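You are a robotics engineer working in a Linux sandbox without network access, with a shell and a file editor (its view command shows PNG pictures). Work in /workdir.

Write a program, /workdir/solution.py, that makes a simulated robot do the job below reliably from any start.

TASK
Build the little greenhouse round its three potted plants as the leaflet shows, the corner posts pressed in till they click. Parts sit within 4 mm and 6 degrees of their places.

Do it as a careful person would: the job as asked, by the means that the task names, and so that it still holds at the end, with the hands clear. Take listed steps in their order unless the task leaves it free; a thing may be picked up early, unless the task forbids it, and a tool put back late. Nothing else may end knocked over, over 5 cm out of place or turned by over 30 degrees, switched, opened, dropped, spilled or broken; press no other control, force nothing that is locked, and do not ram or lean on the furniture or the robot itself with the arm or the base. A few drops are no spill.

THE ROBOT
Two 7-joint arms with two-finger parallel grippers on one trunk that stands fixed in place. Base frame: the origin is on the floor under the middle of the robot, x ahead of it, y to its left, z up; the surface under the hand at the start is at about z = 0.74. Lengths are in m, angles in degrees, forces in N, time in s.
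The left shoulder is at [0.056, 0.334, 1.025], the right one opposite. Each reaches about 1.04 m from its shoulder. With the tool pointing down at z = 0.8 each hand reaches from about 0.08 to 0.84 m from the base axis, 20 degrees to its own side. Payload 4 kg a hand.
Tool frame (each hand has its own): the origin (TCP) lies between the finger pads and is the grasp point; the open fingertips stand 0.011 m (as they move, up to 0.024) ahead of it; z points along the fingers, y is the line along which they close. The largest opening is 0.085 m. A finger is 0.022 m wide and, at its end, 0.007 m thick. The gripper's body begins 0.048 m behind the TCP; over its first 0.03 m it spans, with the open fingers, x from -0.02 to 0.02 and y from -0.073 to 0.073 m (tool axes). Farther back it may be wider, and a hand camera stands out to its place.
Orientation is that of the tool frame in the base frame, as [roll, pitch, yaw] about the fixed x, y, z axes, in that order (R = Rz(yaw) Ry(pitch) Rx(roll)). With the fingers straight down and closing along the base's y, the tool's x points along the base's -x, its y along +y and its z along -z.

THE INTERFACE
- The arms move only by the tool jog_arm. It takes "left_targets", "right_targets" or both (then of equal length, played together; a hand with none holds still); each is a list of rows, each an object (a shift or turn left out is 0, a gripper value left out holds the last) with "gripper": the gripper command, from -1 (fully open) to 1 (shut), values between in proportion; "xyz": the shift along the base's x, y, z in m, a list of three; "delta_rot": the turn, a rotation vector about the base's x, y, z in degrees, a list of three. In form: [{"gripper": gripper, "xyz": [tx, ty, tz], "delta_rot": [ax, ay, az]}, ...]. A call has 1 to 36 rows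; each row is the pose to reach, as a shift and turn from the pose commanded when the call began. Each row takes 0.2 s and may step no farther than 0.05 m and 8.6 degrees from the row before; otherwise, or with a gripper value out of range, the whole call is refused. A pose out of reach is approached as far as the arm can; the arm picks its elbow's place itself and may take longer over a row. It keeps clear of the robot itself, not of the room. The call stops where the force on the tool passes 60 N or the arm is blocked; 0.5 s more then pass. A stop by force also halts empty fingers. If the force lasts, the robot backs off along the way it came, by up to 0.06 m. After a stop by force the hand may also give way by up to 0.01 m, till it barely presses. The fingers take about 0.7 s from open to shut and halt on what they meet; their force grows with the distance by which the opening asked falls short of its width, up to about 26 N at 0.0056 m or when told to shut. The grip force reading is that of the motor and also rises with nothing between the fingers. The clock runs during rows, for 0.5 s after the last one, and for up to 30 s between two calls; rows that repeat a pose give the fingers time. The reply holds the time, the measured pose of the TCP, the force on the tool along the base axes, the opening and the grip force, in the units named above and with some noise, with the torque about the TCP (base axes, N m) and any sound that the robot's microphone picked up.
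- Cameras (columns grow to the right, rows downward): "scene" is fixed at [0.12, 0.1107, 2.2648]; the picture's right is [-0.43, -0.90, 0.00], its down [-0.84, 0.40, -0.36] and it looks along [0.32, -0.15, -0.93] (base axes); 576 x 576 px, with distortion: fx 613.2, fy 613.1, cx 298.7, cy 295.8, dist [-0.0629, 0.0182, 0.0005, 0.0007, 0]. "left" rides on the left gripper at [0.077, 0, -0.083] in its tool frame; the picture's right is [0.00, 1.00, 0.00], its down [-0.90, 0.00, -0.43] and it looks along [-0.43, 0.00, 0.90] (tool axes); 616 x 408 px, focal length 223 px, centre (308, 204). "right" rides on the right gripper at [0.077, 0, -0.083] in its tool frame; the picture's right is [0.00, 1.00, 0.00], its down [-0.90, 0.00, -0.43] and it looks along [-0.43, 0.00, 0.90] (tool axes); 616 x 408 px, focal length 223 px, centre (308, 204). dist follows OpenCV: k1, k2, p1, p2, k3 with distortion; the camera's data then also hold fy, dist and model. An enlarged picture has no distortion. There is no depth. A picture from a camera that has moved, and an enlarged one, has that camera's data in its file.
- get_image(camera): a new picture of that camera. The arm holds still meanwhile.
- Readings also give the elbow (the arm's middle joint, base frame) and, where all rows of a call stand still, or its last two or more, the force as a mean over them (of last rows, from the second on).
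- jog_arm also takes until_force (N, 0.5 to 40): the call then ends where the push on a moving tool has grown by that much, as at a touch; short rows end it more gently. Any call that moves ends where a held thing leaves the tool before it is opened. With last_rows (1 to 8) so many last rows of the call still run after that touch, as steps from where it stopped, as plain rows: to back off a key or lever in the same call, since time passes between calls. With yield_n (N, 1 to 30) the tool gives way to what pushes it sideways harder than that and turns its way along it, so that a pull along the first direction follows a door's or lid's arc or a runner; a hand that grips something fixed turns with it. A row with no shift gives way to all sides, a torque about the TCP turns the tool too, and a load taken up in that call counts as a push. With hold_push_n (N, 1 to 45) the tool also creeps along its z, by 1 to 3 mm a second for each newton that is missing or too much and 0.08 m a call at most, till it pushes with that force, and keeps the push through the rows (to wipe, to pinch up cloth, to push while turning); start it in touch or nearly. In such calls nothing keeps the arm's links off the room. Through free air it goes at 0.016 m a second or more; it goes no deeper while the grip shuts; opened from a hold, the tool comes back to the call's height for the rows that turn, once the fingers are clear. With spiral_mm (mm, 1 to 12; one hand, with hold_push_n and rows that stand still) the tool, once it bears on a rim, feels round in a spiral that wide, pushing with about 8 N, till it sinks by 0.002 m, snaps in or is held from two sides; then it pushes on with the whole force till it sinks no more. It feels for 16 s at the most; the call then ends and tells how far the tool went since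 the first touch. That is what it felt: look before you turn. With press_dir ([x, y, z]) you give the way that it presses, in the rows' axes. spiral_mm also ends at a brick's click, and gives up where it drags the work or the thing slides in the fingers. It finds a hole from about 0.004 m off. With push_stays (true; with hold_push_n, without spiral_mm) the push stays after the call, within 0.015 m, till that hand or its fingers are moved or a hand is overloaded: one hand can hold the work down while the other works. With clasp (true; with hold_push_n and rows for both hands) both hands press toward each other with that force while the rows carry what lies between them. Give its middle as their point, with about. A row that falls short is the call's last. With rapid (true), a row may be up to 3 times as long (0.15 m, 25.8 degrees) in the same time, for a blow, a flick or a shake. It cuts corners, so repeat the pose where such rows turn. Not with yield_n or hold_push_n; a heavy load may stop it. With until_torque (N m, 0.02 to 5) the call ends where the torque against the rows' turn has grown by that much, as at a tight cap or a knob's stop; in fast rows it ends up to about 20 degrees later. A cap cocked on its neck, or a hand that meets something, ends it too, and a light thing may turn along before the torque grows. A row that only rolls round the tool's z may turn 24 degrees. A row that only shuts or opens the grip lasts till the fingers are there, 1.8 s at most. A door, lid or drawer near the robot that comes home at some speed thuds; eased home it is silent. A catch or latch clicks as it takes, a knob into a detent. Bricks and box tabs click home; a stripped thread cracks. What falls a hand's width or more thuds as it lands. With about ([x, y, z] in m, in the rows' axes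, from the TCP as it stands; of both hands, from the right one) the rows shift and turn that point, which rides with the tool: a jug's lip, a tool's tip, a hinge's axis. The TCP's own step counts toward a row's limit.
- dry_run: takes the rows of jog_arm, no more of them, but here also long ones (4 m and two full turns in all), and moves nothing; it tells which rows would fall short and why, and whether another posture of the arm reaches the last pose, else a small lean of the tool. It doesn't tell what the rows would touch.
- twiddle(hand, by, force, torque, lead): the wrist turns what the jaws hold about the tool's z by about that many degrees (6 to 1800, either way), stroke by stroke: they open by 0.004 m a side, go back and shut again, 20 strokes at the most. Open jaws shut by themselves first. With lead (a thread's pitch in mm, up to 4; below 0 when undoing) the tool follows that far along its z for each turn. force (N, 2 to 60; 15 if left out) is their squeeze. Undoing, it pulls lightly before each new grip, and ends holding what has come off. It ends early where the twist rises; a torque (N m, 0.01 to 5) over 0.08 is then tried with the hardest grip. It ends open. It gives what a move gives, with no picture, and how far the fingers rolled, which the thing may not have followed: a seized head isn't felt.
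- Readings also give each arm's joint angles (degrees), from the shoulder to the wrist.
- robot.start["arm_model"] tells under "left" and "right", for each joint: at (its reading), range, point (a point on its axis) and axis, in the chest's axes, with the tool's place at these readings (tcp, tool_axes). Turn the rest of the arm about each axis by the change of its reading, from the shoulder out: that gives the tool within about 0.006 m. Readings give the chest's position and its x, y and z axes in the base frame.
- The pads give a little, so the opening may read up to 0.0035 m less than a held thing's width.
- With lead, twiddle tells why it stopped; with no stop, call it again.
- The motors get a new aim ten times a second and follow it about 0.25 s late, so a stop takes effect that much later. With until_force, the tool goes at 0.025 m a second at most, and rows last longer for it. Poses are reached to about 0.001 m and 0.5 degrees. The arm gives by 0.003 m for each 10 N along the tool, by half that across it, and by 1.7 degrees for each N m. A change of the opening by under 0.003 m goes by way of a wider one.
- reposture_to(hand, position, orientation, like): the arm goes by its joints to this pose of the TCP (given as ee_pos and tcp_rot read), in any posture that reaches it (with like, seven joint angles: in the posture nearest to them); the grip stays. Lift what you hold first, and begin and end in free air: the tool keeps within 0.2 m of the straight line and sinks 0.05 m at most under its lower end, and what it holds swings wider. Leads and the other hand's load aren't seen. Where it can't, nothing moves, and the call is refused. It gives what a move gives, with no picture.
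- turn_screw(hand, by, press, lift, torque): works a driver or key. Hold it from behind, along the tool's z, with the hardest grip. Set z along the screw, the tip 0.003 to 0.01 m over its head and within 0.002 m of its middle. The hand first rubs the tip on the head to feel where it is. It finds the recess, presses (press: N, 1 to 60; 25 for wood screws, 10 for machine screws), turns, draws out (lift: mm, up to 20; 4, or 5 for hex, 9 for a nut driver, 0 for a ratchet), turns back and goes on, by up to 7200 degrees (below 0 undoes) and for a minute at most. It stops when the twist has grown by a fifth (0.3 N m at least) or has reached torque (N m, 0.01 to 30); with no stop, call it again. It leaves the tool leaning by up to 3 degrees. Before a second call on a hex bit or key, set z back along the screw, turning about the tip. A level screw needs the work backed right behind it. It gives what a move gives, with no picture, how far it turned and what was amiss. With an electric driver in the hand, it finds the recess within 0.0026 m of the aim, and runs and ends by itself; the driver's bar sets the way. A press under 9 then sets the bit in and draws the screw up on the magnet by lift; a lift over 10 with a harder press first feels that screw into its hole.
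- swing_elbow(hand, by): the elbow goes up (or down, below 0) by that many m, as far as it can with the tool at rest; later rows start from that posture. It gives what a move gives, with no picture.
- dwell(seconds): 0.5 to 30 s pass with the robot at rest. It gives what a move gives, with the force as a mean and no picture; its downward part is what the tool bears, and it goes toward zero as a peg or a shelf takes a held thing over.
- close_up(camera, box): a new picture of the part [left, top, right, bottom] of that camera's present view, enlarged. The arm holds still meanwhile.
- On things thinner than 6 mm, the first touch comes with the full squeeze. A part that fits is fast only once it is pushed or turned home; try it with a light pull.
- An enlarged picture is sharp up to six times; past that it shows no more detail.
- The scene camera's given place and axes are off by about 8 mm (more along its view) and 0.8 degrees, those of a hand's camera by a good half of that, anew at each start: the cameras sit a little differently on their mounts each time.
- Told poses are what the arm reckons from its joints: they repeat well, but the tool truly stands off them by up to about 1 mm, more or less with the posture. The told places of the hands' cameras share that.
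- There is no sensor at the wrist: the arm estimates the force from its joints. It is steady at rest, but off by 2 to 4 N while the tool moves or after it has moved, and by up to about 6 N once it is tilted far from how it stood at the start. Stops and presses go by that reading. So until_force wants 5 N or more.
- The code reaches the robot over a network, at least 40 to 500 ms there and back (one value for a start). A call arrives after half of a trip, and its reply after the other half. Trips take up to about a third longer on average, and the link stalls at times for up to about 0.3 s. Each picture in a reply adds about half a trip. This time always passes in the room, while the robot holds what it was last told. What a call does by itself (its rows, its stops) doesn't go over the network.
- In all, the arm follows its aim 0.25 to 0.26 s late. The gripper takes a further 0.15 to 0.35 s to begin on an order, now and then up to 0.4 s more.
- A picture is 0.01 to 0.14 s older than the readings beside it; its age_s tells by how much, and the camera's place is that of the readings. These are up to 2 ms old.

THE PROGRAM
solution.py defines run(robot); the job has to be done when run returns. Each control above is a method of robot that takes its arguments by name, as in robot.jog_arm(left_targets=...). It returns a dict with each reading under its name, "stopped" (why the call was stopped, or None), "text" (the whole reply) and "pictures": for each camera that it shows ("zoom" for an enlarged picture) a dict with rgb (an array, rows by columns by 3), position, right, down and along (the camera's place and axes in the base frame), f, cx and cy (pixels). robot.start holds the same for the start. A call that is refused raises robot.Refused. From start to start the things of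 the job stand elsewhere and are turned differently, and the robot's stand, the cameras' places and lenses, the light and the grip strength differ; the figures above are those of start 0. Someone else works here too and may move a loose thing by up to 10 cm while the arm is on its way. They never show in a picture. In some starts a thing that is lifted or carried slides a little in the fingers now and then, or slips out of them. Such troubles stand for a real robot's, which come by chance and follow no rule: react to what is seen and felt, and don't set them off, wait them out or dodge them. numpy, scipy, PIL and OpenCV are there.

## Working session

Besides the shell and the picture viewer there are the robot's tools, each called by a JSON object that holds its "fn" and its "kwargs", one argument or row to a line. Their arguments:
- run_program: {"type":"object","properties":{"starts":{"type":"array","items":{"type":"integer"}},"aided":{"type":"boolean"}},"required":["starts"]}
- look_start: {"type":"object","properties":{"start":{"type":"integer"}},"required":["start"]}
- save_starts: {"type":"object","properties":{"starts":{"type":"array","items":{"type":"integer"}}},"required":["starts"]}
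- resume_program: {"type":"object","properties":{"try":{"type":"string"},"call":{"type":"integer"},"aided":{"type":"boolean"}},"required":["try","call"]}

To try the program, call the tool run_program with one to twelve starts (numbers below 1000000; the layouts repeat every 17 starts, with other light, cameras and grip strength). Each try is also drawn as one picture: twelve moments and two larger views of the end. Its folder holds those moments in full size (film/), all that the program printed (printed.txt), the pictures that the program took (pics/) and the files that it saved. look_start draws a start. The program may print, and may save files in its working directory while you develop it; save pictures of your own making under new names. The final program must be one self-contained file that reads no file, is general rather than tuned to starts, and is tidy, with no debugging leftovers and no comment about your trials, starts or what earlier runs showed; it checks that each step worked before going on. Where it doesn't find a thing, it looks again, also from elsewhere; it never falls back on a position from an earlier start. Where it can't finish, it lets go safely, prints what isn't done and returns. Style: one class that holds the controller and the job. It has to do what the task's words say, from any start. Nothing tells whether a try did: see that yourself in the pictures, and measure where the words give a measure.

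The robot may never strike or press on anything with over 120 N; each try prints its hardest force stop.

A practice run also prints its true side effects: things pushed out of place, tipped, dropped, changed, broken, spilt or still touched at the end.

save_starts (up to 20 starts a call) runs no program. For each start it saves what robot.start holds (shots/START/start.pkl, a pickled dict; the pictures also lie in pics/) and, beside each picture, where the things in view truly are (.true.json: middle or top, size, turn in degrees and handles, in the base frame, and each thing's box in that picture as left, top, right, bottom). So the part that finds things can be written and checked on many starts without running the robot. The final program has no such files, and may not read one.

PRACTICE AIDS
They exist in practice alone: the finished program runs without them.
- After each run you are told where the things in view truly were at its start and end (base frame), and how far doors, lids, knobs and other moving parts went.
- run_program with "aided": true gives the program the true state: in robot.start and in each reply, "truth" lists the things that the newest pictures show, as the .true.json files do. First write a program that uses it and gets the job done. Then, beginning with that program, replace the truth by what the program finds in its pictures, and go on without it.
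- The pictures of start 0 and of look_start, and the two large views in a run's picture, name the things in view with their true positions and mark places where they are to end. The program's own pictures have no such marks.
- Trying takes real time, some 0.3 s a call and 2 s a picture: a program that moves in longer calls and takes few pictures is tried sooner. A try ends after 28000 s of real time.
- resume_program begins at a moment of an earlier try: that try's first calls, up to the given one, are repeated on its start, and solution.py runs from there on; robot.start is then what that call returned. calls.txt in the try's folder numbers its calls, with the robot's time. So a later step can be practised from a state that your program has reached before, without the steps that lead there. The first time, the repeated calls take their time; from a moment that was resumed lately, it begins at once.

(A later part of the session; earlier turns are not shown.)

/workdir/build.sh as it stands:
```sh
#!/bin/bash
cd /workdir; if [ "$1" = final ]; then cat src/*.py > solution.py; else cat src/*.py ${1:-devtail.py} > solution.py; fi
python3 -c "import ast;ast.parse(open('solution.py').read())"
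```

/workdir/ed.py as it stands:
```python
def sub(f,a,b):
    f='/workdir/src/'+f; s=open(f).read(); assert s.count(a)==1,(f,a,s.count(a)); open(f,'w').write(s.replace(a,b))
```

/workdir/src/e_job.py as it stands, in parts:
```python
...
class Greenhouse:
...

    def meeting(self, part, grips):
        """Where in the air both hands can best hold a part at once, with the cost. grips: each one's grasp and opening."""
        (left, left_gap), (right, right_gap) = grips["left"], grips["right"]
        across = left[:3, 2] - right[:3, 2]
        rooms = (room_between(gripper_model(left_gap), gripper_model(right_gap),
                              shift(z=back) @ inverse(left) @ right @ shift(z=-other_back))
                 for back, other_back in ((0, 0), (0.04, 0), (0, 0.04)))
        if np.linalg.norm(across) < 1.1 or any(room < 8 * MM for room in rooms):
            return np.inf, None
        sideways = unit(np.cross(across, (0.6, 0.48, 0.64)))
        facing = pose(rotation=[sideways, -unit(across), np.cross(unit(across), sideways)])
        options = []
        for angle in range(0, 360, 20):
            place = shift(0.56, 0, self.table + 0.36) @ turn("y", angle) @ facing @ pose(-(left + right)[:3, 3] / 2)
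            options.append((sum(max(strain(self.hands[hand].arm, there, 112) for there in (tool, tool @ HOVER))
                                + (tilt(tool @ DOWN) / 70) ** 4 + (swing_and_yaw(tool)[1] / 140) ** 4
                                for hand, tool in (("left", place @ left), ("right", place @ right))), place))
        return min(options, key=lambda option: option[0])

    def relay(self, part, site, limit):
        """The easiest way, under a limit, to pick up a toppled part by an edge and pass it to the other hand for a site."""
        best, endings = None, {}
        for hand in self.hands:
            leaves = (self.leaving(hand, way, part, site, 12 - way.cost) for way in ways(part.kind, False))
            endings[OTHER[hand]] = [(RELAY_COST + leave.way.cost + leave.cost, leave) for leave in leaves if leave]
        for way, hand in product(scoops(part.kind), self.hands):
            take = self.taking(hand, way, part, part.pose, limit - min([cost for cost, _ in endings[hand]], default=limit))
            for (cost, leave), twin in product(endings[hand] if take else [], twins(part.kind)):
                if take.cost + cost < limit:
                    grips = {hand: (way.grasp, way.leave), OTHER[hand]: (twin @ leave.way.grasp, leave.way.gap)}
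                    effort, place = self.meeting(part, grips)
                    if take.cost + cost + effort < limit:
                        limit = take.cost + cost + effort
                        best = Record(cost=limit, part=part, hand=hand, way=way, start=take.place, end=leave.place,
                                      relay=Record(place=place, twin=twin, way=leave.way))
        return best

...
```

```bash
cd /workdir; grep "RELAY\|SETBACK\|SCOOP\|REFUSED" runs/040_start416/dev.txt | cut -c1-250; ./build.sh final; python3 - <<'E'
import ast,re,collections
src=open('solution.py').read(); t=ast.parse(src)
names=[n.name for n in ast.walk(t) if isinstance(n,(ast.FunctionDef,ast.ClassDef))]
names+=[x.id for n in t.body if isinstance(n,ast.Assign) for tg in n.targets for x in ast.walk(tg) if isinstance(x,ast.Name)]
names+=[a.asname or a.name for n in t.body if isinstance(n,(ast.Import,ast.ImportFrom)) for a in n.names]
used=collections.Counter([n.id for n in ast.walk(t) if isinstance(n,ast.Name) and isinstance(n.ctx,ast.Load)]+[n.attr for n in ast.walk(t) if isinstance(n,ast.Attribute) and isinstance(n.ctx,ast.Load)])
print('unused',[n for n in names if not used[n]])
for f in ast.walk(t):
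    if isinstance(f,ast.FunctionDef):
        st={n.id for n in ast.walk(f) if isinstance(n,ast.Name) and isinstance(n.ctx,ast.Store)}|{a.arg for a in f.args.args}
        ld={n.id for n in ast.walk(f) if isinstance(n,ast.Name) and isinstance(n.ctx,ast.Load)}
        if st-ld-{'_','self'}: print(f.name,st-ld-{'_','self'})
kw={k.arg for n in ast.walk(t) if isinstance(n,ast.Call) and getattr(n.func,'id','')=='Record' for k in n.keywords}
print('fields',[k for k in kw if not used[k]])
print(len(src.splitlines()),max(map(len,src.splitlines())))
print(re.findall(r'.*(?:open\(|pickle|truth|debug|TODO|trial|start \d).*',src))
E
sed -n '1,/^def colour_maps/p' src/c_vision.py
```

```text
#1 t=658 SETBACK None
#80 t=796 near wall pane: left cost 19.7 lean 90 yaw -9>90 from [662.6 233.6 784.7]  RELAY at [88.   0.  46.5] tool 47
unused ['run', '__init__']
meeting {'part'}
fields [None]
1675 124
['        trials = best[random.integers(len(best), size=1500)] + random.normal(size=(1500, 6)) * sigma * scale', '        trials = np.vstack([best, trials]).astype(np.float32)', '        score, widest = -0.5 * np.sum((trials / sigma) ** 2, axis=1), 0', '            column = np.clip((2 * (trials @ jacobian.T + reach) + 1.5).astype(np.int32), 0, strength.shape[1] - 1)', '        best = trials[np.argsort(-score)[:30]]', '                trial = Record(camera=camera, focal=view.focal, centre=view.centre)', '                parts.append((project(trial, carry(nudge(self.base.pose, steps[2]), points)) - pixels).ravel()']
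# ---------------------------------------------------------------- pictures

AREA = ((0.30, 0.88), (-0.60, 0.64))    # where things are sought: the ranges of x and y
CELL, LAYER = 2.5 * MM, 4 * MM          # the grid on which they are sought
STRAY = 0.24                            # how far round the spot where it fell a part is sought at any tilt


def ramp(values, low, high):
    return np.clip((values - low) / (high - low), 0, 1)


def colour_share(rgb, colour):
    """How surely (0 to 1) white-balanced pixels have a colour."""
    total = rgb.sum(axis=-1) + 12
    red, green, blue = (rgb[..., k] / total for k in range(3))
    if colour == "green":
        return ramp(green - red, 0.015, 0.06) * ramp(green - blue, 0.0, 0.03)
    if colour == "white":
        return ramp(red - blue, 0.125, 0.075) * ramp(green - red, 0.04, 0.015) * ramp(total, 140, 220)
    if colour == "bright white":    # stands out against the slate too
        return colour_share(rgb, "white") * ramp(total, 250, 600)
    if colour == "slate":
        return ramp(red - blue, 0.10, 0.05) * ramp(green - red, 0.05, 0.025) * ramp(total, 100, 160)
    if colour == "clay":
        return ramp(red - 2 * green + blue, 0.07, 0.14) * ramp(red - green, 0.10, 0.16)
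    return np.ones_like(total)


def project(view, points):
    local = carry(inverse(view.camera), points)
    return local[..., :2] / np.maximum(local[..., 2:], 0.01) * view.focal + view.centre


def in_picture(view, pixels, margin=3):
    height, width = view.image.shape[:2]
    return ((pixels > margin) & (pixels < (width - 1 - margin, height - 1 - margin))).all(axis=-1)


def sample(image, pixels):
    pixels = pixels.astype(np.float32)
    return cv2.remap(image, pixels[..., 0], pixels[..., 1], cv2.INTER_LINEAR, borderMode=cv2.BORDER_REPLICATE)


def hidden(view, points, blockers):
    """Which points a gripper or one of the blockers (body, pose) hides."""
    result = np.zeros(len(points), bool)
    for body, place in [*view.grippers, *blockers]:
        back = inverse(place)
        result |= hides(body, carry(back, points), carry(back, view.camera[:3, 3]))
    return result


def edges_in_view(shape, place, view, blockers):
    """The model's visible edge points: pixel, normal (into the part), and how a nudge moves them."""
    eye = carry(inverse(place), view.camera[:3, 3])
    sight = unit(eye - shape.points)
    one, other = np.sum(shape.one * sight, axis=1), np.sum(shape.other * sight, axis=1)
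    outline = (one * other < 0) & ~shape.hole
    wanted = np.where(shape.hole, one > 0.2, outline | ((one > 0) & (other > 0) & ~shape.rounded))
    wanted &= np.abs(np.sum(shape.tangents * sight, axis=1)) < 0.99
    wanted &= in_picture(view, project(view, carry(place, shape.points)))
    index = np.flatnonzero(wanted)
    outward = unit(shape.one[index] + shape.other[index])
    lifted = shape.points[index] + 0.15 * MM * outward + 0.3 * MM * sight[index]
    seen = ~hides(shape.body, lifted, eye) & ~hidden(view, carry(place, lifted), blockers)
    index, outward = index[seen], outward[seen]
    points = shape.points[index]
    pixels = project(view, carry(place, points))
    along = unit(project(view, carry(place, points + 1e-5 * shape.tangents[index])) - pixels)
    normals = np.c_[-along[:, 1], along[:, 0]]
    slope = np.stack([np.sum((project(view, carry(place, points + 1e-5 * axis)) - pixels) * normals, axis=1)
                      for axis in np.eye(3)], axis=1) / 1e-5
    outward = np.where(shape.hole[index, None], shape.other[index], outward)
    sign = np.where(np.sum(slope * outward, axis=1) > 0, -1, 1)[:, None]
    normals, slope = normals * sign, slope * sign
    beyond = points + 0.6 * MM * outward
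    free = (outline[index] & ~hides(shape.body, beyond, beyond - 0.3 * sight[index])) | shape.hole[index]
    return Record(points=points, pixels=pixels, normals=normals, outline=free, colour=shape.colour[index],
                  jacobian=np.c_[slope, np.cross(points, slope)])


def edge_profiles(view, edges, reach):
    """Edge strength across each edge point, at half-pixel steps from -reach to reach pixels."""
    steps = np.arange(-2 * reach - 4, 2 * reach + 5) / 2
    line = edges.pixels[:, None] + edges.normals[:, None] * steps[None, :, None]
    along = edges.normals[:, None, ::-1] * (1, -1)
    rgb = sum(sample(view.image, line + k * along) for k in (-1.2, 0, 1.2)) / 3
    level = rgb[:, 4:-4].mean(axis=2) + 40
    contrast = np.linalg.norm(rgb[:, 5:-3] - rgb[:, 3:-5], axis=2) / level
    share = np.empty(rgb.shape[:2])
    for colour in np.unique(edges.colour):
        share[edges.colour == colour] = colour_share(rgb[edges.colour == colour], colour)
    inside, outside = np.maximum(share[:, 7:-1], share[:, 8:]), share[:, :-8]
    inside = np.maximum(inside, view.lenience)
    fitting = np.where(edges.outline[:, None], inside * (1 - 0.5 * outside),
                       0.6 * np.minimum(inside, np.maximum(outside, view.lenience)))
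    return contrast, fitting


def search_pose(shape, place, views, sigma, blockers):
    """The nudge, within about 2.5 sigma, that puts the most model edges on picture edges."""
    tables = []
    for view in views:
        edges = edges_in_view(shape, place, view, blockers)
        if len(edges.points):
            reach = int(np.clip(2.5 * np.percentile(np.linalg.norm(edges.jacobian * sigma, axis=1), 90), 4, 70))
            contrast, fitting = edge_profiles(view, edges, reach)
            peak = contrast / np.maximum(maximum_filter1d(contrast, 7, axis=1), 1e-6)
            strength = np.pad(contrast / (contrast + 0.05) * peak ** 2 * fitting, ((0, 0), (1, 1)))
            stride = 1 + len(edges.points) // 300
            tables.append((edges.jacobian[::stride].astype(np.float32), strength[::stride], reach))
    if not tables:
        return place
    random = np.random.default_rng(0)
    best, scale = np.zeros((1, 6)), 1.2
    while True:
        trials = best[random.integers(len(best), size=1500)] + random.normal(size=(1500, 6)) * sigma * scale
        trials = np.vstack([best, trials]).astype(np.float32)
        score, widest = -0.5 * np.sum((trials / sigma) ** 2, axis=1), 0
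        for jacobian, strength, reach in tables:
            width = reach * scale / 8
            widest = max(widest, width)
            blurred = maximum_filter1d(strength, 2 * int(2 * width) + 1, axis=1)
            blurred = cv2.GaussianBlur(blurred, (0, 0), sigmaX=max(width, 0.7), sigmaY=1e-3)
            column = np.clip((2 * (trials @ jacobian.T + reach) + 1.5).astype(np.int32), 0, strength.shape[1] - 1)
            score += blurred.ravel()[column + np.arange(len(strength)) * strength.shape[1]].sum(axis=1)
        best = trials[np.argsort(-score)[:30]]
        if widest < 0.2:
            return nudge(place, best[0].astype(float))
        scale *= 0.55


def match_edges(shape, place, view, blockers, reach):
    """The visible edge points with the offset (pixels) and weight of the nearest fitting picture edge."""
    edges = edges_in_view(shape, place, view, blockers)
    if not len(edges.points):
        edges.offset = edges.weight = np.zeros(0)
        return edges
    contrast, fitting = edge_profiles(view, edges, reach)
    steps = np.arange(-2 * reach + 1, 2 * reach) / 2
    before, middle, after = contrast[:, :-2], contrast[:, 1:-1], contrast[:, 2:]
    strength = middle / (middle + 0.05) * fitting[:, 1:-1] * ((middle >= before) & (middle > after) & (middle > 0.02))
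    pick = np.arange(len(middle)), np.argmax(strength * np.exp(-(steps / reach) ** 2), axis=1)
    bend = np.minimum(before[pick] - 2 * middle[pick] + after[pick], -1e-6)
    edges.offset = steps[pick[1]] + np.clip(0.25 * (before[pick] - after[pick]) / bend, -0.25, 0.25)
    edges.weight = strength[pick]
    return edges


def fit_pose(shape, guess, views, sigma, blockers=()):
    """Fits a model to pictures. Gives its pose, the share of its outline found, and how all its edges agree.

    Among several pictures each may shift a little, since the cameras' told poses do not quite agree.
    """
    place = search_pose(shape, guess, views, sigma, blockers)
    prior = np.r_[sigma, np.repeat([view.focal * (2e-3 if len(views) > 1 else 1e-6) for view in views], 2)]
    shifts = np.zeros((len(views), 2))
    for reach in (5, 4, 3, 2, 2):
        matches = [match_edges(shape, place, Record(**{**vars(view), "centre": view.centre + moved}), blockers, reach)
                   for view, moved in zip(views, shifts)]
        jacobian, found, weight, outline, points = (np.concatenate([getattr(m, key) for m in matches])
                                                    for key in ("jacobian", "offset", "weight", "outline", "points"))
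        jacobian = np.c_[jacobian, block_diag(*[m.normals for m in matches])]
        step, drift = np.zeros(len(prior)), np.r_[offset(guess, place), shifts.ravel()]
        for _ in range(4):
            trust = weight / (1 + ((found - jacobian @ step) / (0.3 * reach)) ** 2) ** 2
            information = jacobian.T @ (jacobian * trust[:, None]) + np.diag(prior ** -2.0)
            step = np.linalg.solve(information, jacobian.T @ (trust * found) - drift / prior ** 2)
        place, shifts = nudge(place, step[:6]), shifts + step[6:].reshape(-1, 2)
    miss = np.abs(found - jacobian @ step)
    hit = ((miss < 1.2) & (weight > 0.1))[outline]
    facing, ahead = unit(jacobian[outline, :3]) ** 2, points[outline, :2] > 0
    sides = np.c_[facing[:, :2] * ahead, facing[:, :2] * ~ahead, facing[:, 2]]
    weakest = ((hit @ sides + 2) / (sides.sum(axis=0) + 3)).min()
    return Record(pose=place, quality=min(hit.sum() / max(len(hit), 20), 0.15 + 1.2 * weakest),
                  agreement=weight @ np.exp(-miss ** 2) / max(len(miss), 20), matches=matches)


def likeliest(fits):
    """The fit whose edges agree best; the first is the expected one and has to be clearly beaten."""
    return max(fits, key=lambda fit: fit.agreement * (1.2 if fit is fits[0] else 1))


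def cover(view, shape, place):
    """Marks the pixels that a model takes up as no longer clear."""
    for corners in shape.solids:
        outline = cv2.convexHull(np.rint(project(view, carry(place, corners))).astype(np.int32))
        cv2.fillConvexPoly(view.clear, outline, 0)


def colour_maps(views, colour):
```

```bash
cd /workdir; python3 - <<'E'
from ed import sub
sub('e_job.py','def meeting(self, part, grips):','def meeting(self, grips):')
sub('e_job.py','self.meeting(part, grips)','self.meeting(grips)')
E
./build.sh final; cp solution.py bak/solution041.py; rm -rf bak/src041; cp -r src bak/src041; md5sum solution.py; tail -5 solution.py
```

```text
b7b5f5404a8eff4c13ace3bae01edba1  solution.py
        print("Not done: " + ", ".join(undone) if undone else "The greenhouse is built.")


def run(robot):
    Greenhouse(robot).build()
```

{"fn": "run_program", "kwargs": {
  "starts": [510,511,513,515,517,518,520,521,522,523,525,526]
}}

```text
start 510: the program ran to its end; ended at 776 s after 451 calls; force stops 0; side effects: none; picture: runs/041_start510/film.png
truly, at the start (base frame, m): potted ruby houseleek middle [0.561, -0.459, 0.773], turned -71.0 degrees; potted white ghost plant middle [0.486, -0.224, 0.783], turned -126.0 degrees; potted golden sedum middle [0.528, -0.099, 0.774], turned -64.0 degrees; long wall pane middle [0.672, 0.286, 0.795], turned -90.0 degrees; long wall pane middle [0.722, 0.286, 0.795], turned -90.0 degrees; short wall pane middle [0.622, 0.356, 0.795], turned -90.0 degrees; short wall pane middle [0.623, 0.216, 0.795], turned -90.0 degrees; roof frame middle [0.779, -0.366, 0.771], turned -38.0 degrees; roof pane middle [0.552, 0.322, 0.766], turned -85.0 degrees; roof pane middle [0.61, -0.305, 0.766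], turned -90.0 degrees; ridge cap middle [0.49, 0.053, 0.754], turned -88.0 degrees; corner post middle [0.776, 0.376, 0.809], turned -90.0 degrees; corner post middle [0.777, 0.316, 0.809], turned -90.0 degrees; corner post middle [0.777, 0.256, 0.809], turned -90.0 degrees; corner post middle [0.777, 0.196, 0.809], turned -90.0 degrees; greenhouse roof board middle [0.645, -0.305, 0.748], turned -90.0 degrees
truly, at the end (base frame, m): potted ruby houseleek middle [0.675, 0.045, 0.795], turned -101.0 degrees; potted white ghost plant middle [0.675, -0.015, 0.796], turned -35.0 degrees; potted golden sedum middle [0.675, -0.075, 0.796], turned -124.0 degrees; long wall pane middle [0.73, -0.016, 0.808], turned -90.0 degrees; long wall pane middle [0.619, -0.016, 0.808], turned -90.0 degrees; short wall pane middle [0.675, -0.116, 0.808], turned -180.0 degrees; short wall pane middle [0.676, 0.084, 0.808], turned 0.0 degrees; roof frame middle [0.675, -0.014, 0.879], turned 90.0 degrees; roof pane middle [0.713, -0.013, 0.887], turned -90.0 degrees; roof pane middle [0.637, -0.014, 0.887], turned -90.0 degrees; ridge cap middle [0.675, -0.014, 0.904], turned -90.0 degrees; corner post middle [0.62, 0.085, 0.806], turned -90.0 degrees; corner post middle [0.73, 0.085, 0.806], turned -90.0 degrees; corner post middle [0.62, -0.115, 0.806], turned -90.0 degrees; corner post middle [0.73, -0.115, 0.806], turned -90.0 degrees; greenhouse roof board middle [0.645, -0.305, 0.748], turned -90.0 degrees
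The greenhouse is built.

start 511: the program ran to its end; ended at 844 s after 522 calls; force stops 0; side effects: none; picture: runs/041_start511/film.png
truly, at the start (base frame, m): potted ruby houseleek middle [0.475, -0.277, 0.782], turned -129.0 degrees; potted white ghost plant middle [0.46, -0.128, 0.762], turned -142.0 degrees; potted golden sedum middle [0.53, -0.454, 0.774], turned -144.0 degrees; long wall pane middle [0.629, 0.28, 0.795], turned -90.0 degrees; long wall pane middle [0.679, 0.28, 0.795], turned -90.0 degrees; short wall pane middle [0.579, 0.35, 0.795], turned -90.0 degrees; short wall pane middle [0.579, 0.21, 0.795], turned -90.0 degrees; roof frame middle [0.694, -0.282, 0.771], turned 93.0 degrees; roof pane middle [0.515, 0.28, 0.766], turned -90.0 degrees; roof pane middle [0.448, -0.466, 0.756], turned 87.0 degrees; ridge cap middle [0.452, 0.28, 0.765], turned -90.0 degrees; corner post middle [0.733, 0.37, 0.809], turned -90.0 degrees; corner post middle [0.733, 0.31, 0.809], turned -90.0 degrees; corner post middle [0.733, 0.25, 0.809], turned -90.0 degrees; corner post middle [0.733, 0.19, 0.809], turned -90.0 degrees; greenhouse roof board middle [0.595, -0.305, 0.748], turned -90.0 degrees
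truly, at the end (base frame, m): potted ruby houseleek middle [0.625, 0.044, 0.795], turned -75.0 degrees; potted white ghost plant middle [0.625, -0.015, 0.796], turned -103.0 degrees; potted golden sedum middle [0.624, -0.074, 0.796], turned -109.0 degrees; long wall pane middle [0.57, -0.015, 0.808], turned 90.0 degrees; long wall pane middle [0.68, -0.016, 0.808], turned 90.0 degrees; short wall pane middle [0.625, 0.085, 0.808], turned 180.0 degrees; short wall pane middle [0.625, -0.115, 0.808], turned 180.0 degrees; roof frame middle [0.624, -0.015, 0.879], turned -90.0 degrees; roof pane middle [0.586, -0.015, 0.887], turned -90.0 degrees; roof pane middle [0.663, -0.013, 0.887], turned -90.0 degrees; ridge cap middle [0.624, -0.014, 0.904], turned -90.0 degrees; corner post middle [0.57, 0.085, 0.806], turned -90.0 degrees; corner post middle [0.68, 0.085, 0.806], turned -90.0 degrees; corner post middle [0.57, -0.115, 0.806], turned -90.0 degrees; corner post middle [0.68, -0.115, 0.806], turned -90.0 degrees; greenhouse roof board middle [0.595, -0.305, 0.748], turned -90.0 degrees
far roof pane: it slipped out of the fingers
The greenhouse is built.

start 513: the program ran to its end; ended at 1167 s after 638 calls; force stops 0; side effects: none; picture: runs/041_start513/film.png
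truly, at the start (base frame, m): potted ruby houseleek middle [0.525, -0.358, 0.773], turned -78.0 degrees; potted white ghost plant middle [0.48, 0.029, 0.774], turned -93.0 degrees; potted golden sedum middle [0.443, -0.183, 0.783], turned 104.0 degrees; long wall pane middle [0.629, 0.38, 0.795], turned -90.0 degrees; long wall pane middle [0.679, 0.38, 0.795], turned -90.0 degrees; short wall pane middle [0.579, 0.45, 0.795], turned -90.0 degrees; short wall pane middle [0.579, 0.31, 0.795], turned -90.0 degrees; roof frame middle [0.734, -0.276, 0.771], turned 169.0 degrees; roof pane middle [0.515, 0.38, 0.766], turned -90.0 degrees; roof pane middle [0.56, -0.205, 0.766], turned -90.0 degrees; ridge cap middle [0.451, 0.312, 0.765], turned -98.0 degrees; corner post middle [0.733, 0.47, 0.809], turned -90.0 degrees; corner post middle [0.733, 0.41, 0.809], turned -90.0 degrees; corner post middle [0.733, 0.35, 0.809], turned -90.0 degrees; corner post middle [0.733, 0.29, 0.809], turned -90.0 degrees; greenhouse roof board middle [0.595, -0.205, 0.748], turned -90.0 degrees
truly, at the end (base frame, m): potted ruby houseleek middle [0.626, 0.146, 0.795], turned -18.0 degrees; potted white ghost plant middle [0.624, 0.085, 0.796], turned -33.0 degrees; potted golden sedum middle [0.625, 0.024, 0.796], turned -167.0 degrees; long wall pane middle [0.68, 0.084, 0.808], turned 90.0 degrees; long wall pane middle [0.57, 0.085, 0.808], turned -90.0 degrees; short wall pane middle [0.626, 0.184, 0.808], turned 180.0 degrees; short wall pane middle [0.625, -0.016, 0.808], turned -180.0 degrees; roof frame middle [0.624, 0.085, 0.879], turned -90.0 degrees; roof pane middle [0.663, 0.087, 0.887], turned -90.0 degrees; roof pane middle [0.586, 0.086, 0.887], turned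 -90.0 degrees; ridge cap middle [0.624, 0.085, 0.904], turned 90.0 degrees; corner post middle [0.57, 0.185, 0.806], turned -90.0 degrees; corner post middle [0.57, -0.015, 0.806], turned -90.0 degrees; corner post middle [0.68, 0.185, 0.806], turned -90.0 degrees; corner post middle [0.68, -0.015, 0.806], turned -90.0 degrees; greenhouse roof board middle [0.595, -0.205, 0.748], turned -90.0 degrees
roof frame: its seat could not be seen
roof frame: its seat could not be seen
roof frame: its seat could not be seen
The greenhouse is built.

start 515: the program ran to its end; ended at 723 s after 462 calls; force stops 0; side effects: none; picture: runs/041_start515/film.png
truly, at the start (base frame, m): potted ruby houseleek middle [0.395, -0.315, 0.782], turned 17.0 degrees; potted white ghost plant middle [0.707, 0.084, 0.774], turned -55.0 degrees; potted golden sedum middle [0.416, 0.095, 0.774], turned -33.0 degrees; long wall pane middle [0.579, 0.38, 0.795], turned -90.0 degrees; long wall pane middle [0.629, 0.38, 0.795], turned -90.0 degrees; short wall pane middle [0.529, 0.45, 0.795], turned -90.0 degrees; short wall pane middle [0.529, 0.31, 0.795], turned -90.0 degrees; roof frame middle [0.635, -0.205, 0.771], turned -90.0 degrees; roof pane middle [0.465, 0.38, 0.766], turned -90.0 degrees; roof pane middle [0.514, -0.348, 0.759], turned 97.0 degrees; ridge cap middle [0.402, 0.38, 0.765], turned -90.0 degrees; corner post middle [0.683, 0.47, 0.809], turned -90.0 degrees; corner post middle [0.683, 0.41, 0.809], turned -90.0 degrees; corner post middle [0.683, 0.35, 0.809], turned -90.0 degrees; corner post middle [0.683, 0.29, 0.809], turned -90.0 degrees; greenhouse pane board middle [0.545, 0.38, 0.755], turned -90.0 degrees
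truly, at the end (base frame, m): potted ruby houseleek middle [0.575, 0.145, 0.795], turned -73.0 degrees; potted white ghost plant middle [0.575, 0.085, 0.796], turned -55.0 degrees; potted golden sedum middle [0.575, 0.025, 0.796], turned -93.0 degrees; long wall pane middle [0.63, 0.084, 0.808], turned -90.0 degrees; long wall pane middle [0.52, 0.084, 0.808], turned 90.0 degrees; short wall pane middle [0.575, 0.185, 0.808], turned 0.0 degrees; short wall pane middle [0.575, -0.015, 0.808], turned 0.0 degrees; roof frame middle [0.575, 0.085, 0.879], turned -90.0 degrees; roof pane middle [0.537, 0.086, 0.887], turned -90.0 degrees; roof pane middle [0.613, 0.087, 0.887], turned -90.0 degrees; ridge cap middle [0.575, 0.085, 0.904], turned 90.0 degrees; corner post middle [0.52, 0.185, 0.806], turned -90.0 degrees; corner post middle [0.63, -0.015, 0.806], turned -90.0 degrees; corner post middle [0.63, 0.185, 0.806], turned -90.0 degrees; corner post middle [0.52, -0.015, 0.806], turned -90.0 degrees; greenhouse roof board middle [0.545, -0.205, 0.748], turned -90.0 degrees
The greenhouse is built.

start 517: the program ran to its end; ended at 721 s after 460 calls; force stops 0; side effects: none; picture: runs/041_start517/film.png
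truly, at the start (base frame, m): potted ruby houseleek middle [0.434, -0.336, 0.782], turned -23.0 degrees; potted white ghost plant middle [0.694, -0.202, 0.783], turned 91.0 degrees; potted golden sedum middle [0.462, -0.086, 0.774], turned 149.0 degrees; long wall pane middle [0.629, 0.28, 0.795], turned -90.0 degrees; long wall pane middle [0.679, 0.28, 0.795], turned -90.0 degrees; short wall pane middle [0.579, 0.35, 0.795], turned -90.0 degrees; short wall pane middle [0.579, 0.21, 0.795], turned -90.0 degrees; roof frame middle [0.744, -0.375, 0.771], turned 176.0 degrees; roof pane middle [0.515, 0.28, 0.766], turned -90.0 degrees; roof pane middle [0.567, -0.254, 0.765], turned 94.0 degrees; ridge cap middle [0.452, 0.28, 0.765], turned -90.0 degrees; corner post middle [0.733, 0.37, 0.809], turned -90.0 degrees; corner post middle [0.733, 0.31, 0.809], turned -90.0 degrees; corner post middle [0.733, 0.25, 0.809], turned -90.0 degrees; corner post middle [0.733, 0.19, 0.809], turned -90.0 degrees; greenhouse pane board middle [0.595, 0.28, 0.755], turned -90.0 degrees
truly, at the end (base frame, m): potted ruby houseleek middle [0.624, 0.045, 0.795], turned 37.0 degrees; potted white ghost plant middle [0.625, -0.015, 0.796], turned 32.0 degrees; potted golden sedum middle [0.625, -0.075, 0.796], turned 89.0 degrees; long wall pane middle [0.57, -0.015, 0.808], turned 90.0 degrees; long wall pane middle [0.68, -0.014, 0.808], turned 90.0 degrees; short wall pane middle [0.625, -0.115, 0.808], turned -180.0 degrees; short wall pane middle [0.625, 0.085, 0.808], turned 0.0 degrees; roof frame middle [0.625, -0.014, 0.879], turned -90.0 degrees; roof pane middle [0.587, -0.015, 0.887], turned -90.0 degrees; roof pane middle [0.663, -0.013, 0.887], turned 90.0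 degrees; ridge cap middle [0.625, -0.015, 0.904], turned -90.0 degrees; corner post middle [0.57, 0.085, 0.806], turned -90.0 degrees; corner post middle [0.68, 0.085, 0.806], turned -90.0 degrees; corner post middle [0.57, -0.115, 0.806], turned -90.0 degrees; corner post middle [0.68, -0.115, 0.806], turned -90.0 degrees; greenhouse roof board middle [0.595, -0.305, 0.748], turned -90.0 degrees
The greenhouse is built.

start 518: the program ran to its end; ended at 827 s after 496 calls; force stops 0; side effects: none; picture: runs/041_start518/film.png
truly, at the start (base frame, m): potted ruby houseleek middle [0.502, -0.345, 0.782], turned -66.0 degrees; potted white ghost plant middle [0.506, -0.027, 0.774], turned 95.0 degrees; potted golden sedum middle [0.526, -0.233, 0.783], turned -5.0 degrees; long wall pane middle [0.679, 0.28, 0.795], turned -90.0 degrees; long wall pane middle [0.729, 0.28, 0.795], turned -90.0 degrees; short wall pane middle [0.629, 0.35, 0.795], turned -90.0 degrees; short wall pane middle [0.629, 0.21, 0.795], turned -90.0 degrees; roof frame middle [0.735, -0.305, 0.771], turned -90.0 degrees; roof pane middle [0.545, 0.23, 0.765], turned 88.0 degrees; roof pane middle [0.61, -0.305, 0.766], turned -90.0 degrees; ridge cap middle [0.468, 0.259, 0.754], turned -95.0 degrees; corner post middle [0.783, 0.37, 0.809], turned -90.0 degrees; corner post middle [0.783, 0.31, 0.809], turned -90.0 degrees; corner post middle [0.783, 0.25, 0.809], turned -90.0 degrees; corner post middle [0.783, 0.19, 0.809], turned -90.0 degrees; greenhouse roof board middle [0.645, -0.305, 0.748], turned -90.0 degrees
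truly, at the end (base frame, m): potted ruby houseleek middle [0.675, 0.045, 0.795], turned -3.0 degrees; potted white ghost plant middle [0.675, -0.015, 0.796], turned 34.0 degrees; potted golden sedum middle [0.675, -0.074, 0.796], turned -34.0 degrees; long wall pane middle [0.73, -0.015, 0.808], turned -90.0 degrees; long wall pane middle [0.621, -0.016, 0.808], turned -90.0 degrees; short wall pane middle [0.675, -0.115, 0.808], turned -180.0 degrees; short wall pane middle [0.676, 0.085, 0.808], turned 180.0 degrees; roof frame middle [0.675, -0.015, 0.879], turned -90.0 degrees; roof pane middle [0.713, -0.016, 0.887], turned 90.0 degrees; roof pane middle [0.636, -0.014, 0.887], turned -90.0 degrees; ridge cap middle [0.674, -0.014, 0.904], turned -90.0 degrees; corner post middle [0.62, 0.085, 0.806], turned -90.0 degrees; corner post middle [0.62, -0.115, 0.806], turned -90.0 degrees; corner post middle [0.73, -0.115, 0.806], turned -90.0 degrees; corner post middle [0.73, 0.085, 0.806], turned -89.0 degrees; greenhouse roof board middle [0.645, -0.305, 0.748], turned -90.0 degrees
potted ruby houseleek: it is not where it was expected
The greenhouse is built.

start 520: the program ran to its end; ended at 923 s after 584 calls; force stops 0; side effects: none; picture: runs/041_start520/film.png
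truly, at the start (base frame, m): potted ruby houseleek middle [0.485, -0.389, 0.762], turned 167.0 degrees; potted white ghost plant middle [0.759, -0.013, 0.774], turned -166.0 degrees; potted golden sedum middle [0.659, -0.141, 0.783], turned -75.0 degrees; long wall pane middle [0.629, 0.38, 0.795], turned -90.0 degrees; long wall pane middle [0.679, 0.38, 0.795], turned -90.0 degrees; short wall pane middle [0.579, 0.45, 0.795], turned -90.0 degrees; short wall pane middle [0.579, 0.31, 0.795], turned -90.0 degrees; roof frame middle [0.752, -0.28, 0.771], turned -162.0 degrees; roof pane middle [0.515, 0.38, 0.766], turned -90.0 degrees; roof pane middle [0.499, -0.19, 0.758], turned -88.0 degrees; ridge cap middle [0.422, 0.253, 0.751], turned -77.0 degrees; corner post middle [0.733, 0.47, 0.809], turned -90.0 degrees; corner post middle [0.733, 0.41, 0.809], turned -90.0 degrees; corner post middle [0.733, 0.35, 0.809], turned -90.0 degrees; corner post middle [0.733, 0.29, 0.809], turned -90.0 degrees; greenhouse pane board middle [0.595, 0.38, 0.755], turned -90.0 degrees
truly, at the end (base frame, m): potted ruby houseleek middle [0.625, 0.145, 0.795], turned -147.0 degrees; potted white ghost plant middle [0.625, 0.086, 0.796], turned -106.0 degrees; potted golden sedum middle [0.625, 0.026, 0.796], turned -15.0 degrees; long wall pane middle [0.681, 0.085, 0.808], turned 90.0 degrees; long wall pane middle [0.571, 0.084, 0.808], turned -90.0 degrees; short wall pane middle [0.625, -0.016, 0.808], turned 180.0 degrees; short wall pane middle [0.625, 0.185, 0.808], turned 0.0 degrees; roof frame middle [0.625, 0.085, 0.879], turned -90.0 degrees; roof pane middle [0.587, 0.086, 0.887], turned -90.0 degrees; roof pane middle [0.663, 0.085, 0.887], turned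 -90.0 degrees; ridge cap middle [0.625, 0.086, 0.904], turned 89.0 degrees; corner post middle [0.57, 0.185, 0.806], turned -90.0 degrees; corner post middle [0.68, 0.185, 0.806], turned -90.0 degrees; corner post middle [0.68, -0.015, 0.806], turned -90.0 degrees; corner post middle [0.57, -0.015, 0.806], turned -90.0 degrees; greenhouse roof board middle [0.622, -0.204, 0.748], turned -89.0 degrees
potted golden sedum: it is not where it was expected
near roof pane: it slipped out of the fingers
The greenhouse is built.

start 521: the program ran to its end; ended at 786 s after 486 calls; force stops 0; side effects: none; picture: runs/041_start521/film.png
truly, at the start (base frame, m): potted ruby houseleek middle [0.431, -0.379, 0.762], turned -4.0 degrees; potted white ghost plant middle [0.429, 0.024, 0.774], turned -146.0 degrees; potted golden sedum middle [0.385, -0.234, 0.783], turned 43.0 degrees; long wall pane middle [0.579, 0.38, 0.795], turned -90.0 degrees; long wall pane middle [0.629, 0.38, 0.795], turned -90.0 degrees; short wall pane middle [0.529, 0.45, 0.795], turned -90.0 degrees; short wall pane middle [0.529, 0.31, 0.795], turned -90.0 degrees; roof frame middle [0.626, -0.263, 0.771], turned 97.0 degrees; roof pane middle [0.465, 0.38, 0.766], turned -90.0 degrees; roof pane middle [0.51, -0.205, 0.766], turned -90.0 degrees; ridge cap middle [0.402, 0.38, 0.765], turned -90.0 degrees; corner post middle [0.683, 0.47, 0.809], turned -90.0 degrees; corner post middle [0.683, 0.41, 0.809], turned -90.0 degrees; corner post middle [0.683, 0.35, 0.809], turned -90.0 degrees; corner post middle [0.683, 0.29, 0.809], turned -90.0 degrees; greenhouse pane board middle [0.545, 0.38, 0.755], turned -90.0 degrees
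truly, at the end (base frame, m): potted ruby houseleek middle [0.575, 0.145, 0.795], turned 102.0 degrees; potted white ghost plant middle [0.575, 0.085, 0.796], turned -86.0 degrees; potted golden sedum middle [0.575, 0.026, 0.796], turned 162.0 degrees; long wall pane middle [0.521, 0.085, 0.808], turned -90.0 degrees; long wall pane middle [0.63, 0.084, 0.808], turned -90.0 degrees; short wall pane middle [0.576, 0.185, 0.808], turned 0.0 degrees; short wall pane middle [0.576, -0.016, 0.808], turned -180.0 degrees; roof frame middle [0.575, 0.085, 0.879], turned -90.0 degrees; roof pane middle [0.537, 0.085, 0.887], turned -90.0 degrees; roof pane middle [0.614, 0.085, 0.887], turned -90.0 degrees; ridge cap middle [0.576, 0.084, 0.904], turned 90.0 degrees; corner post middle [0.52, 0.185, 0.806], turned -90.0 degrees; corner post middle [0.52, -0.015, 0.806], turned -90.0 degrees; corner post middle [0.63, 0.185, 0.806], turned -90.0 degrees; corner post middle [0.63, -0.015, 0.806], turned -90.0 degrees; greenhouse roof board middle [0.545, -0.205, 0.748], turned -90.0 degrees
The greenhouse is built.

start 522: the program ran to its end; ended at 1245 s after 605 calls; force stops 0; side effects: none; picture: runs/041_start522/film.png
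truly, at the start (base frame, m): potted ruby houseleek middle [0.46, -0.173, 0.773], turned 148.0 degrees; potted white ghost plant middle [0.52, -0.302, 0.783], turned 54.0 degrees; potted golden sedum middle [0.576, -0.489, 0.762], turned 173.0 degrees; long wall pane middle [0.679, 0.28, 0.795], turned -90.0 degrees; long wall pane middle [0.729, 0.28, 0.795], turned -90.0 degrees; short wall pane middle [0.629, 0.35, 0.795], turned -90.0 degrees; short wall pane middle [0.629, 0.21, 0.795], turned -90.0 degrees; roof frame middle [0.747, -0.362, 0.771], turned 98.0 degrees; roof pane middle [0.565, 0.28, 0.766], turned -90.0 degrees; roof pane middle [0.61, -0.305, 0.766], turned -90.0 degrees; ridge cap middle [0.464, 0.348, 0.754], turned -88.0 degrees; corner post middle [0.783, 0.37, 0.809], turned -90.0 degrees; corner post middle [0.783, 0.31, 0.809], turned -90.0 degrees; corner post middle [0.783, 0.25, 0.809], turned -90.0 degrees; corner post middle [0.783, 0.19, 0.809], turned -90.0 degrees; greenhouse pane board middle [0.645, 0.28, 0.755], turned -90.0 degrees
truly, at the end (base frame, m): potted ruby houseleek middle [0.674, 0.044, 0.795], turned 145.0 degrees; potted white ghost plant middle [0.675, -0.015, 0.796], turned 143.0 degrees; potted golden sedum middle [0.675, -0.076, 0.796], turned 3.0 degrees; long wall pane middle [0.73, -0.014, 0.808], turned -90.0 degrees; long wall pane middle [0.62, -0.016, 0.808], turned -90.0 degrees; short wall pane middle [0.675, 0.085, 0.808], turned 180.0 degrees; short wall pane middle [0.675, -0.115, 0.808], turned 0.0 degrees; roof frame middle [0.675, -0.015, 0.879], turned -90.0 degrees; roof pane middle [0.713, -0.016, 0.887], turned -90.0 degrees; roof pane middle [0.637, -0.014, 0.887], turned -90.0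 degrees; ridge cap middle [0.675, -0.014, 0.904], turned -90.0 degrees; corner post middle [0.73, 0.085, 0.806], turned -90.0 degrees; corner post middle [0.62, -0.115, 0.806], turned -90.0 degrees; corner post middle [0.73, -0.115, 0.806], turned -90.0 degrees; corner post middle [0.62, 0.085, 0.806], turned -90.0 degrees; greenhouse roof board middle [0.645, -0.305, 0.748], turned -90.0 degrees
potted ruby houseleek: it is not where it was expected
potted golden sedum: it did not come up cleanly in the fingers
near left post: it is not where it was expected
The greenhouse is built.

start 523: the program ran to its end; ended at 1027 s after 647 calls; force stops 0; side effects: none; picture: runs/041_start523/film.png
truly, at the start (base frame, m): potted ruby houseleek middle [0.395, -0.374, 0.782], turned 140.0 degrees; potted white ghost plant middle [0.425, -0.068, 0.774], turned -116.0 degrees; potted golden sedum middle [0.493, -0.408, 0.774], turned -2.0 degrees; long wall pane middle [0.579, 0.33, 0.795], turned -90.0 degrees; long wall pane middle [0.629, 0.33, 0.795], turned -90.0 degrees; short wall pane middle [0.529, 0.4, 0.795], turned -90.0 degrees; short wall pane middle [0.529, 0.26, 0.795], turned -90.0 degrees; roof frame middle [0.635, -0.255, 0.771], turned -90.0 degrees; roof pane middle [0.465, 0.33, 0.766], turned -90.0 degrees; roof pane middle [0.441, -0.236, 0.758], turned 176.0 degrees; ridge cap middle [0.403, 0.106, 0.754], turned -62.0 degrees; corner post middle [0.683, 0.42, 0.809], turned -90.0 degrees; corner post middle [0.683, 0.36, 0.809], turned -90.0 degrees; corner post middle [0.683, 0.3, 0.809], turned -90.0 degrees; corner post middle [0.683, 0.24, 0.809], turned -90.0 degrees; greenhouse pane board middle [0.545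, 0.33, 0.755], turned -90.0 degrees
truly, at the end (base frame, m): potted ruby houseleek middle [0.575, 0.095, 0.795], turned -129.0 degrees; potted white ghost plant middle [0.575, 0.035, 0.796], turned -175.0 degrees; potted golden sedum middle [0.575, -0.026, 0.796], turned 29.0 degrees; long wall pane middle [0.63, 0.035, 0.808], turned 90.0 degrees; long wall pane middle [0.52, 0.036, 0.808], turned 90.0 degrees; short wall pane middle [0.576, 0.134, 0.808], turned 180.0 degrees; short wall pane middle [0.576, -0.065, 0.808], turned 180.0 degrees; roof frame middle [0.576, 0.036, 0.879], turned 90.0 degrees; roof pane middle [0.538, 0.035, 0.887], turned -90.0 degrees; roof pane middle [0.442, -0.238, 0.758], turned 176.0 degrees; ridge cap middle [0.403, 0.106, 0.754], turned -62.0 degrees; corner post middle [0.52, 0.135, 0.806], turned -90.0 degrees; corner post middle [0.63, 0.135, 0.806], turned -90.0 degrees; corner post middle [0.63, -0.065, 0.806], turned -90.0 degrees; corner post middle [0.52, -0.065, 0.806], turned -90.0 degrees; greenhouse roof board middle [0.545, -0.255, 0.748], turned -90.0 degrees
near roof pane: the fingers met something on their way to it
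near roof pane: the fingers met something on their way to it
near roof pane: the fingers met something on their way to it
near roof pane: the fingers met something on their way to it
near roof pane: the fingers met something on their way to it
near roof pane: the fingers met something on their way to it
Not done: near roof pane, ridge cap

start 525: the program ran to its end; ended at 832 s after 536 calls; force stops 0; side effects: none; picture: runs/041_start525/film.png
truly, at the start (base frame, m): potted ruby houseleek middle [0.524, -0.389, 0.773], turned 114.0 degrees; potted white ghost plant middle [0.464, 0.127, 0.774], turned 85.0 degrees; potted golden sedum middle [0.541, -0.289, 0.783], turned -114.0 degrees; long wall pane middle [0.679, 0.38, 0.795], turned -90.0 degrees; long wall pane middle [0.729, 0.38, 0.795], turned -90.0 degrees; short wall pane middle [0.629, 0.45, 0.795], turned -90.0 degrees; short wall pane middle [0.629, 0.31, 0.795], turned -90.0 degrees; roof frame middle [0.735, -0.205, 0.771], turned -90.0 degrees; roof pane middle [0.565, 0.38, 0.766], turned -90.0 degrees; roof pane middle [0.619, -0.278, 0.766], turned 93.0 degrees; ridge cap middle [0.502, 0.38, 0.765], turned -90.0 degrees; corner post middle [0.783, 0.47, 0.809], turned -90.0 degrees; corner post middle [0.783, 0.41, 0.809], turned -90.0 degrees; corner post middle [0.783, 0.35, 0.809], turned -90.0 degrees; corner post middle [0.783, 0.29, 0.809], turned -90.0 degrees; greenhouse roof board middle [0.645, -0.205, 0.748], turned -90.0 degrees
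truly, at the end (base frame, m): potted ruby houseleek middle [0.675, 0.145, 0.795], turned -160.0 degrees; potted white ghost plant middle [0.675, 0.084, 0.796], turned 115.0 degrees; potted golden sedum middle [0.675, 0.025, 0.796], turned -24.0 degrees; long wall pane middle [0.73, 0.084, 0.808], turned -90.0 degrees; long wall pane middle [0.621, 0.085, 0.808], turned -90.0 degrees; short wall pane middle [0.675, 0.184, 0.808], turned 0.0 degrees; short wall pane middle [0.676, -0.016, 0.808], turned 180.0 degrees; roof frame middle [0.675, 0.085, 0.879], turned -90.0 degrees; roof pane middle [0.713, 0.086, 0.887], turned -90.0 degrees; roof pane middle [0.637, 0.086, 0.887], turned 90.0 degrees; ridge cap middle [0.675, 0.086, 0.904], turned -90.0 degrees; corner post middle [0.73, -0.015, 0.806], turned -90.0 degrees; corner post middle [0.62, -0.015, 0.806], turned -90.0 degrees; corner post middle [0.73, 0.185, 0.806], turned -90.0 degrees; corner post middle [0.62, 0.185, 0.806], turned -91.0 degrees; greenhouse roof board middle [0.645, -0.205, 0.748], turned -90.0 degrees
ridge cap: it slipped out of the fingers
The greenhouse is built.

start 526: the program ran to its end; ended at 766 s after 494 calls; force stops 0; side effects: none; picture: runs/041_start526/film.png
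truly, at the start (base frame, m): potted ruby houseleek middle [0.539, -0.323, 0.782], turned -169.0 degrees; potted white ghost plant middle [0.509, 0.076, 0.774], turned 127.0 degrees; potted golden sedum middle [0.493, 0.0, 0.774], turned -98.0 degrees; long wall pane middle [0.679, 0.38, 0.795], turned -90.0 degrees; long wall pane middle [0.729, 0.38, 0.795], turned -90.0 degrees; short wall pane middle [0.629, 0.45, 0.795], turned -90.0 degrees; short wall pane middle [0.629, 0.31, 0.795], turned -90.0 degrees; roof frame middle [0.773, -0.233, 0.771], turned -94.0 degrees; roof pane middle [0.565, 0.38, 0.766], turned -90.0 degrees; roof pane middle [0.61, -0.205, 0.766], turned -90.0 degrees; ridge cap middle [0.502, 0.38, 0.765], turned -90.0 degrees; corner post middle [0.783, 0.47, 0.809], turned -90.0 degrees; corner post middle [0.783, 0.41, 0.809], turned -90.0 degrees; corner post middle [0.783, 0.35, 0.809], turned -90.0 degrees; corner post middle [0.783, 0.29, 0.809], turned -90.0 degrees; greenhouse roof board middle [0.645, -0.205, 0.748], turned -90.0 degrees
truly, at the end (base frame, m): potted ruby houseleek middle [0.675, 0.145, 0.795], turned -79.0 degrees; potted white ghost plant middle [0.676, 0.085, 0.796], turned 66.0 degrees; potted golden sedum middle [0.675, 0.024, 0.796], turned -158.0 degrees; long wall pane middle [0.731, 0.084, 0.808], turned -90.0 degrees; long wall pane middle [0.62, 0.085, 0.808], turned 90.0 degrees; short wall pane middle [0.676, -0.014, 0.808], turned 0.0 degrees; short wall pane middle [0.676, 0.185, 0.808], turned 0.0 degrees; roof frame middle [0.675, 0.084, 0.879], turned -90.0 degrees; roof pane middle [0.713, 0.086, 0.887], turned -90.0 degrees; roof pane middle [0.637, 0.084, 0.887], turned -90.0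 degrees; ridge cap middle [0.675, 0.084, 0.904], turned 90.0 degrees; corner post middle [0.73, 0.185, 0.806], turned -90.0 degrees; corner post middle [0.62, 0.185, 0.806], turned -89.0 degrees; corner post middle [0.73, -0.015, 0.806], turned -90.0 degrees; corner post middle [0.62, -0.015, 0.806], turned -89.0 degrees; greenhouse roof board middle [0.645, -0.205, 0.748], turned -90.0 degrees
potted white ghost plant: it is not where it was expected
The greenhouse is built.
```

```bash
cd /workdir; head -3 runs/041_start523/calls.txt | cut -c1-200; grep -n "" runs/041_start523/calls.txt | sed -n '375,450p' | cut -c1-170; ls runs/041_start523 runs/041_start523/pics | head -20
```

```text
1 5.6 s jog_arm
2 7.1 s jog_arm
3 8.0 s jog_arm
375:375 607.4 s jog_arm
376:376 608.3 s jog_arm
377:377 608.4 s close_up
378:378 612.1 s jog_arm
379:379 613.7 s jog_arm
380:380 613.8 s close_up
381:381 615.2 s jog_arm
382:382 618.4 s jog_arm
383:383 619.3 s jog_arm
384:384 619.4 s close_up
385:385 620.4 s jog_arm
386:386 621.8 s jog_arm
387:387 623.7 s jog_arm
388:388 628.8 s jog_arm
389:389 633.2 s jog_arm
390:390 634.0 s jog_arm
391:391 634.1 s close_up
392:392 635.4 s jog_arm
393:393 636.2 s jog_arm
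394:394 636.4 s close_up
395:395 637.6 s jog_arm
396:396 640.6 s jog_arm
397:397 642.0 s jog_arm
398:398 643.8 s jog_arm
399:399 644.7 s jog_arm
400:400 645.5 s jog_arm
401:401 645.7 s close_up
402:402 650.9 s jog_arm
403:403 655.7 s jog_arm
404:404 656.6 s jog_arm
405:405 656.7 s close_up
406:406 658.0 s jog_arm
407:407 661.7 s jog_arm
408:408 663.1 s jog_arm
409:409 665.0 s jog_arm
410:410 669.0 s jog_arm
411:411 669.8 s jog_arm
412:412 670.0 s close_up
413:413 670.9 s jog_arm
414:414 671.0 s close_up
415:415 675.3 s jog_arm
416:416 676.1 s jog_arm
417:417 676.3 s close_up
418:418 677.2 s jog_arm
419:419 677.3 s close_up
420:420 680.0 s jog_arm
421:421 680.8 s jog_arm
422:422 681.0 s close_up
423:423 681.9 s jog_arm
424:424 682.0 s close_up
425:425 686.8 s jog_arm
426:426 687.6 s jog_arm
427:427 687.7 s close_up
428:428 688.6 s jog_arm
429:429 688.8 s close_up
430:430 691.1 s jog_arm
431:431 691.9 s jog_arm
432:432 692.1 s close_up
433:433 693.0 s jog_arm
434:434 693.1 s close_up
435:435 695.5 s jog_arm
436:436 696.3 s jog_arm
437:437 696.4 s close_up
438:438 697.4 s jog_arm
439:439 697.5 s close_up
440:440 705.7 s jog_arm
441:441 706.5 s jog_arm
442:442 706.7 s close_up
443:443 708.0 s jog_arm
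444:444 711.6 s jog_arm
445:445 712.8 s jog_arm
446:446 714.6 s jog_arm
447:447 719.3 s jog_arm
448:448 722.3 s jog_arm
449:449 723.2 s jog_arm
450:450 723.3 s close_up
runs/041_start523:
calls.txt
film
film.png
pics
printed.txt
solution.py

runs/041_start523/pics:
000_left.json
000_left.png
000_right.json
000_right.png
000_scene.json
000_scene.png
005_zoom.json
005_zoom.png
010_zoom.json
010_zoom.png
012_zoom.json
```

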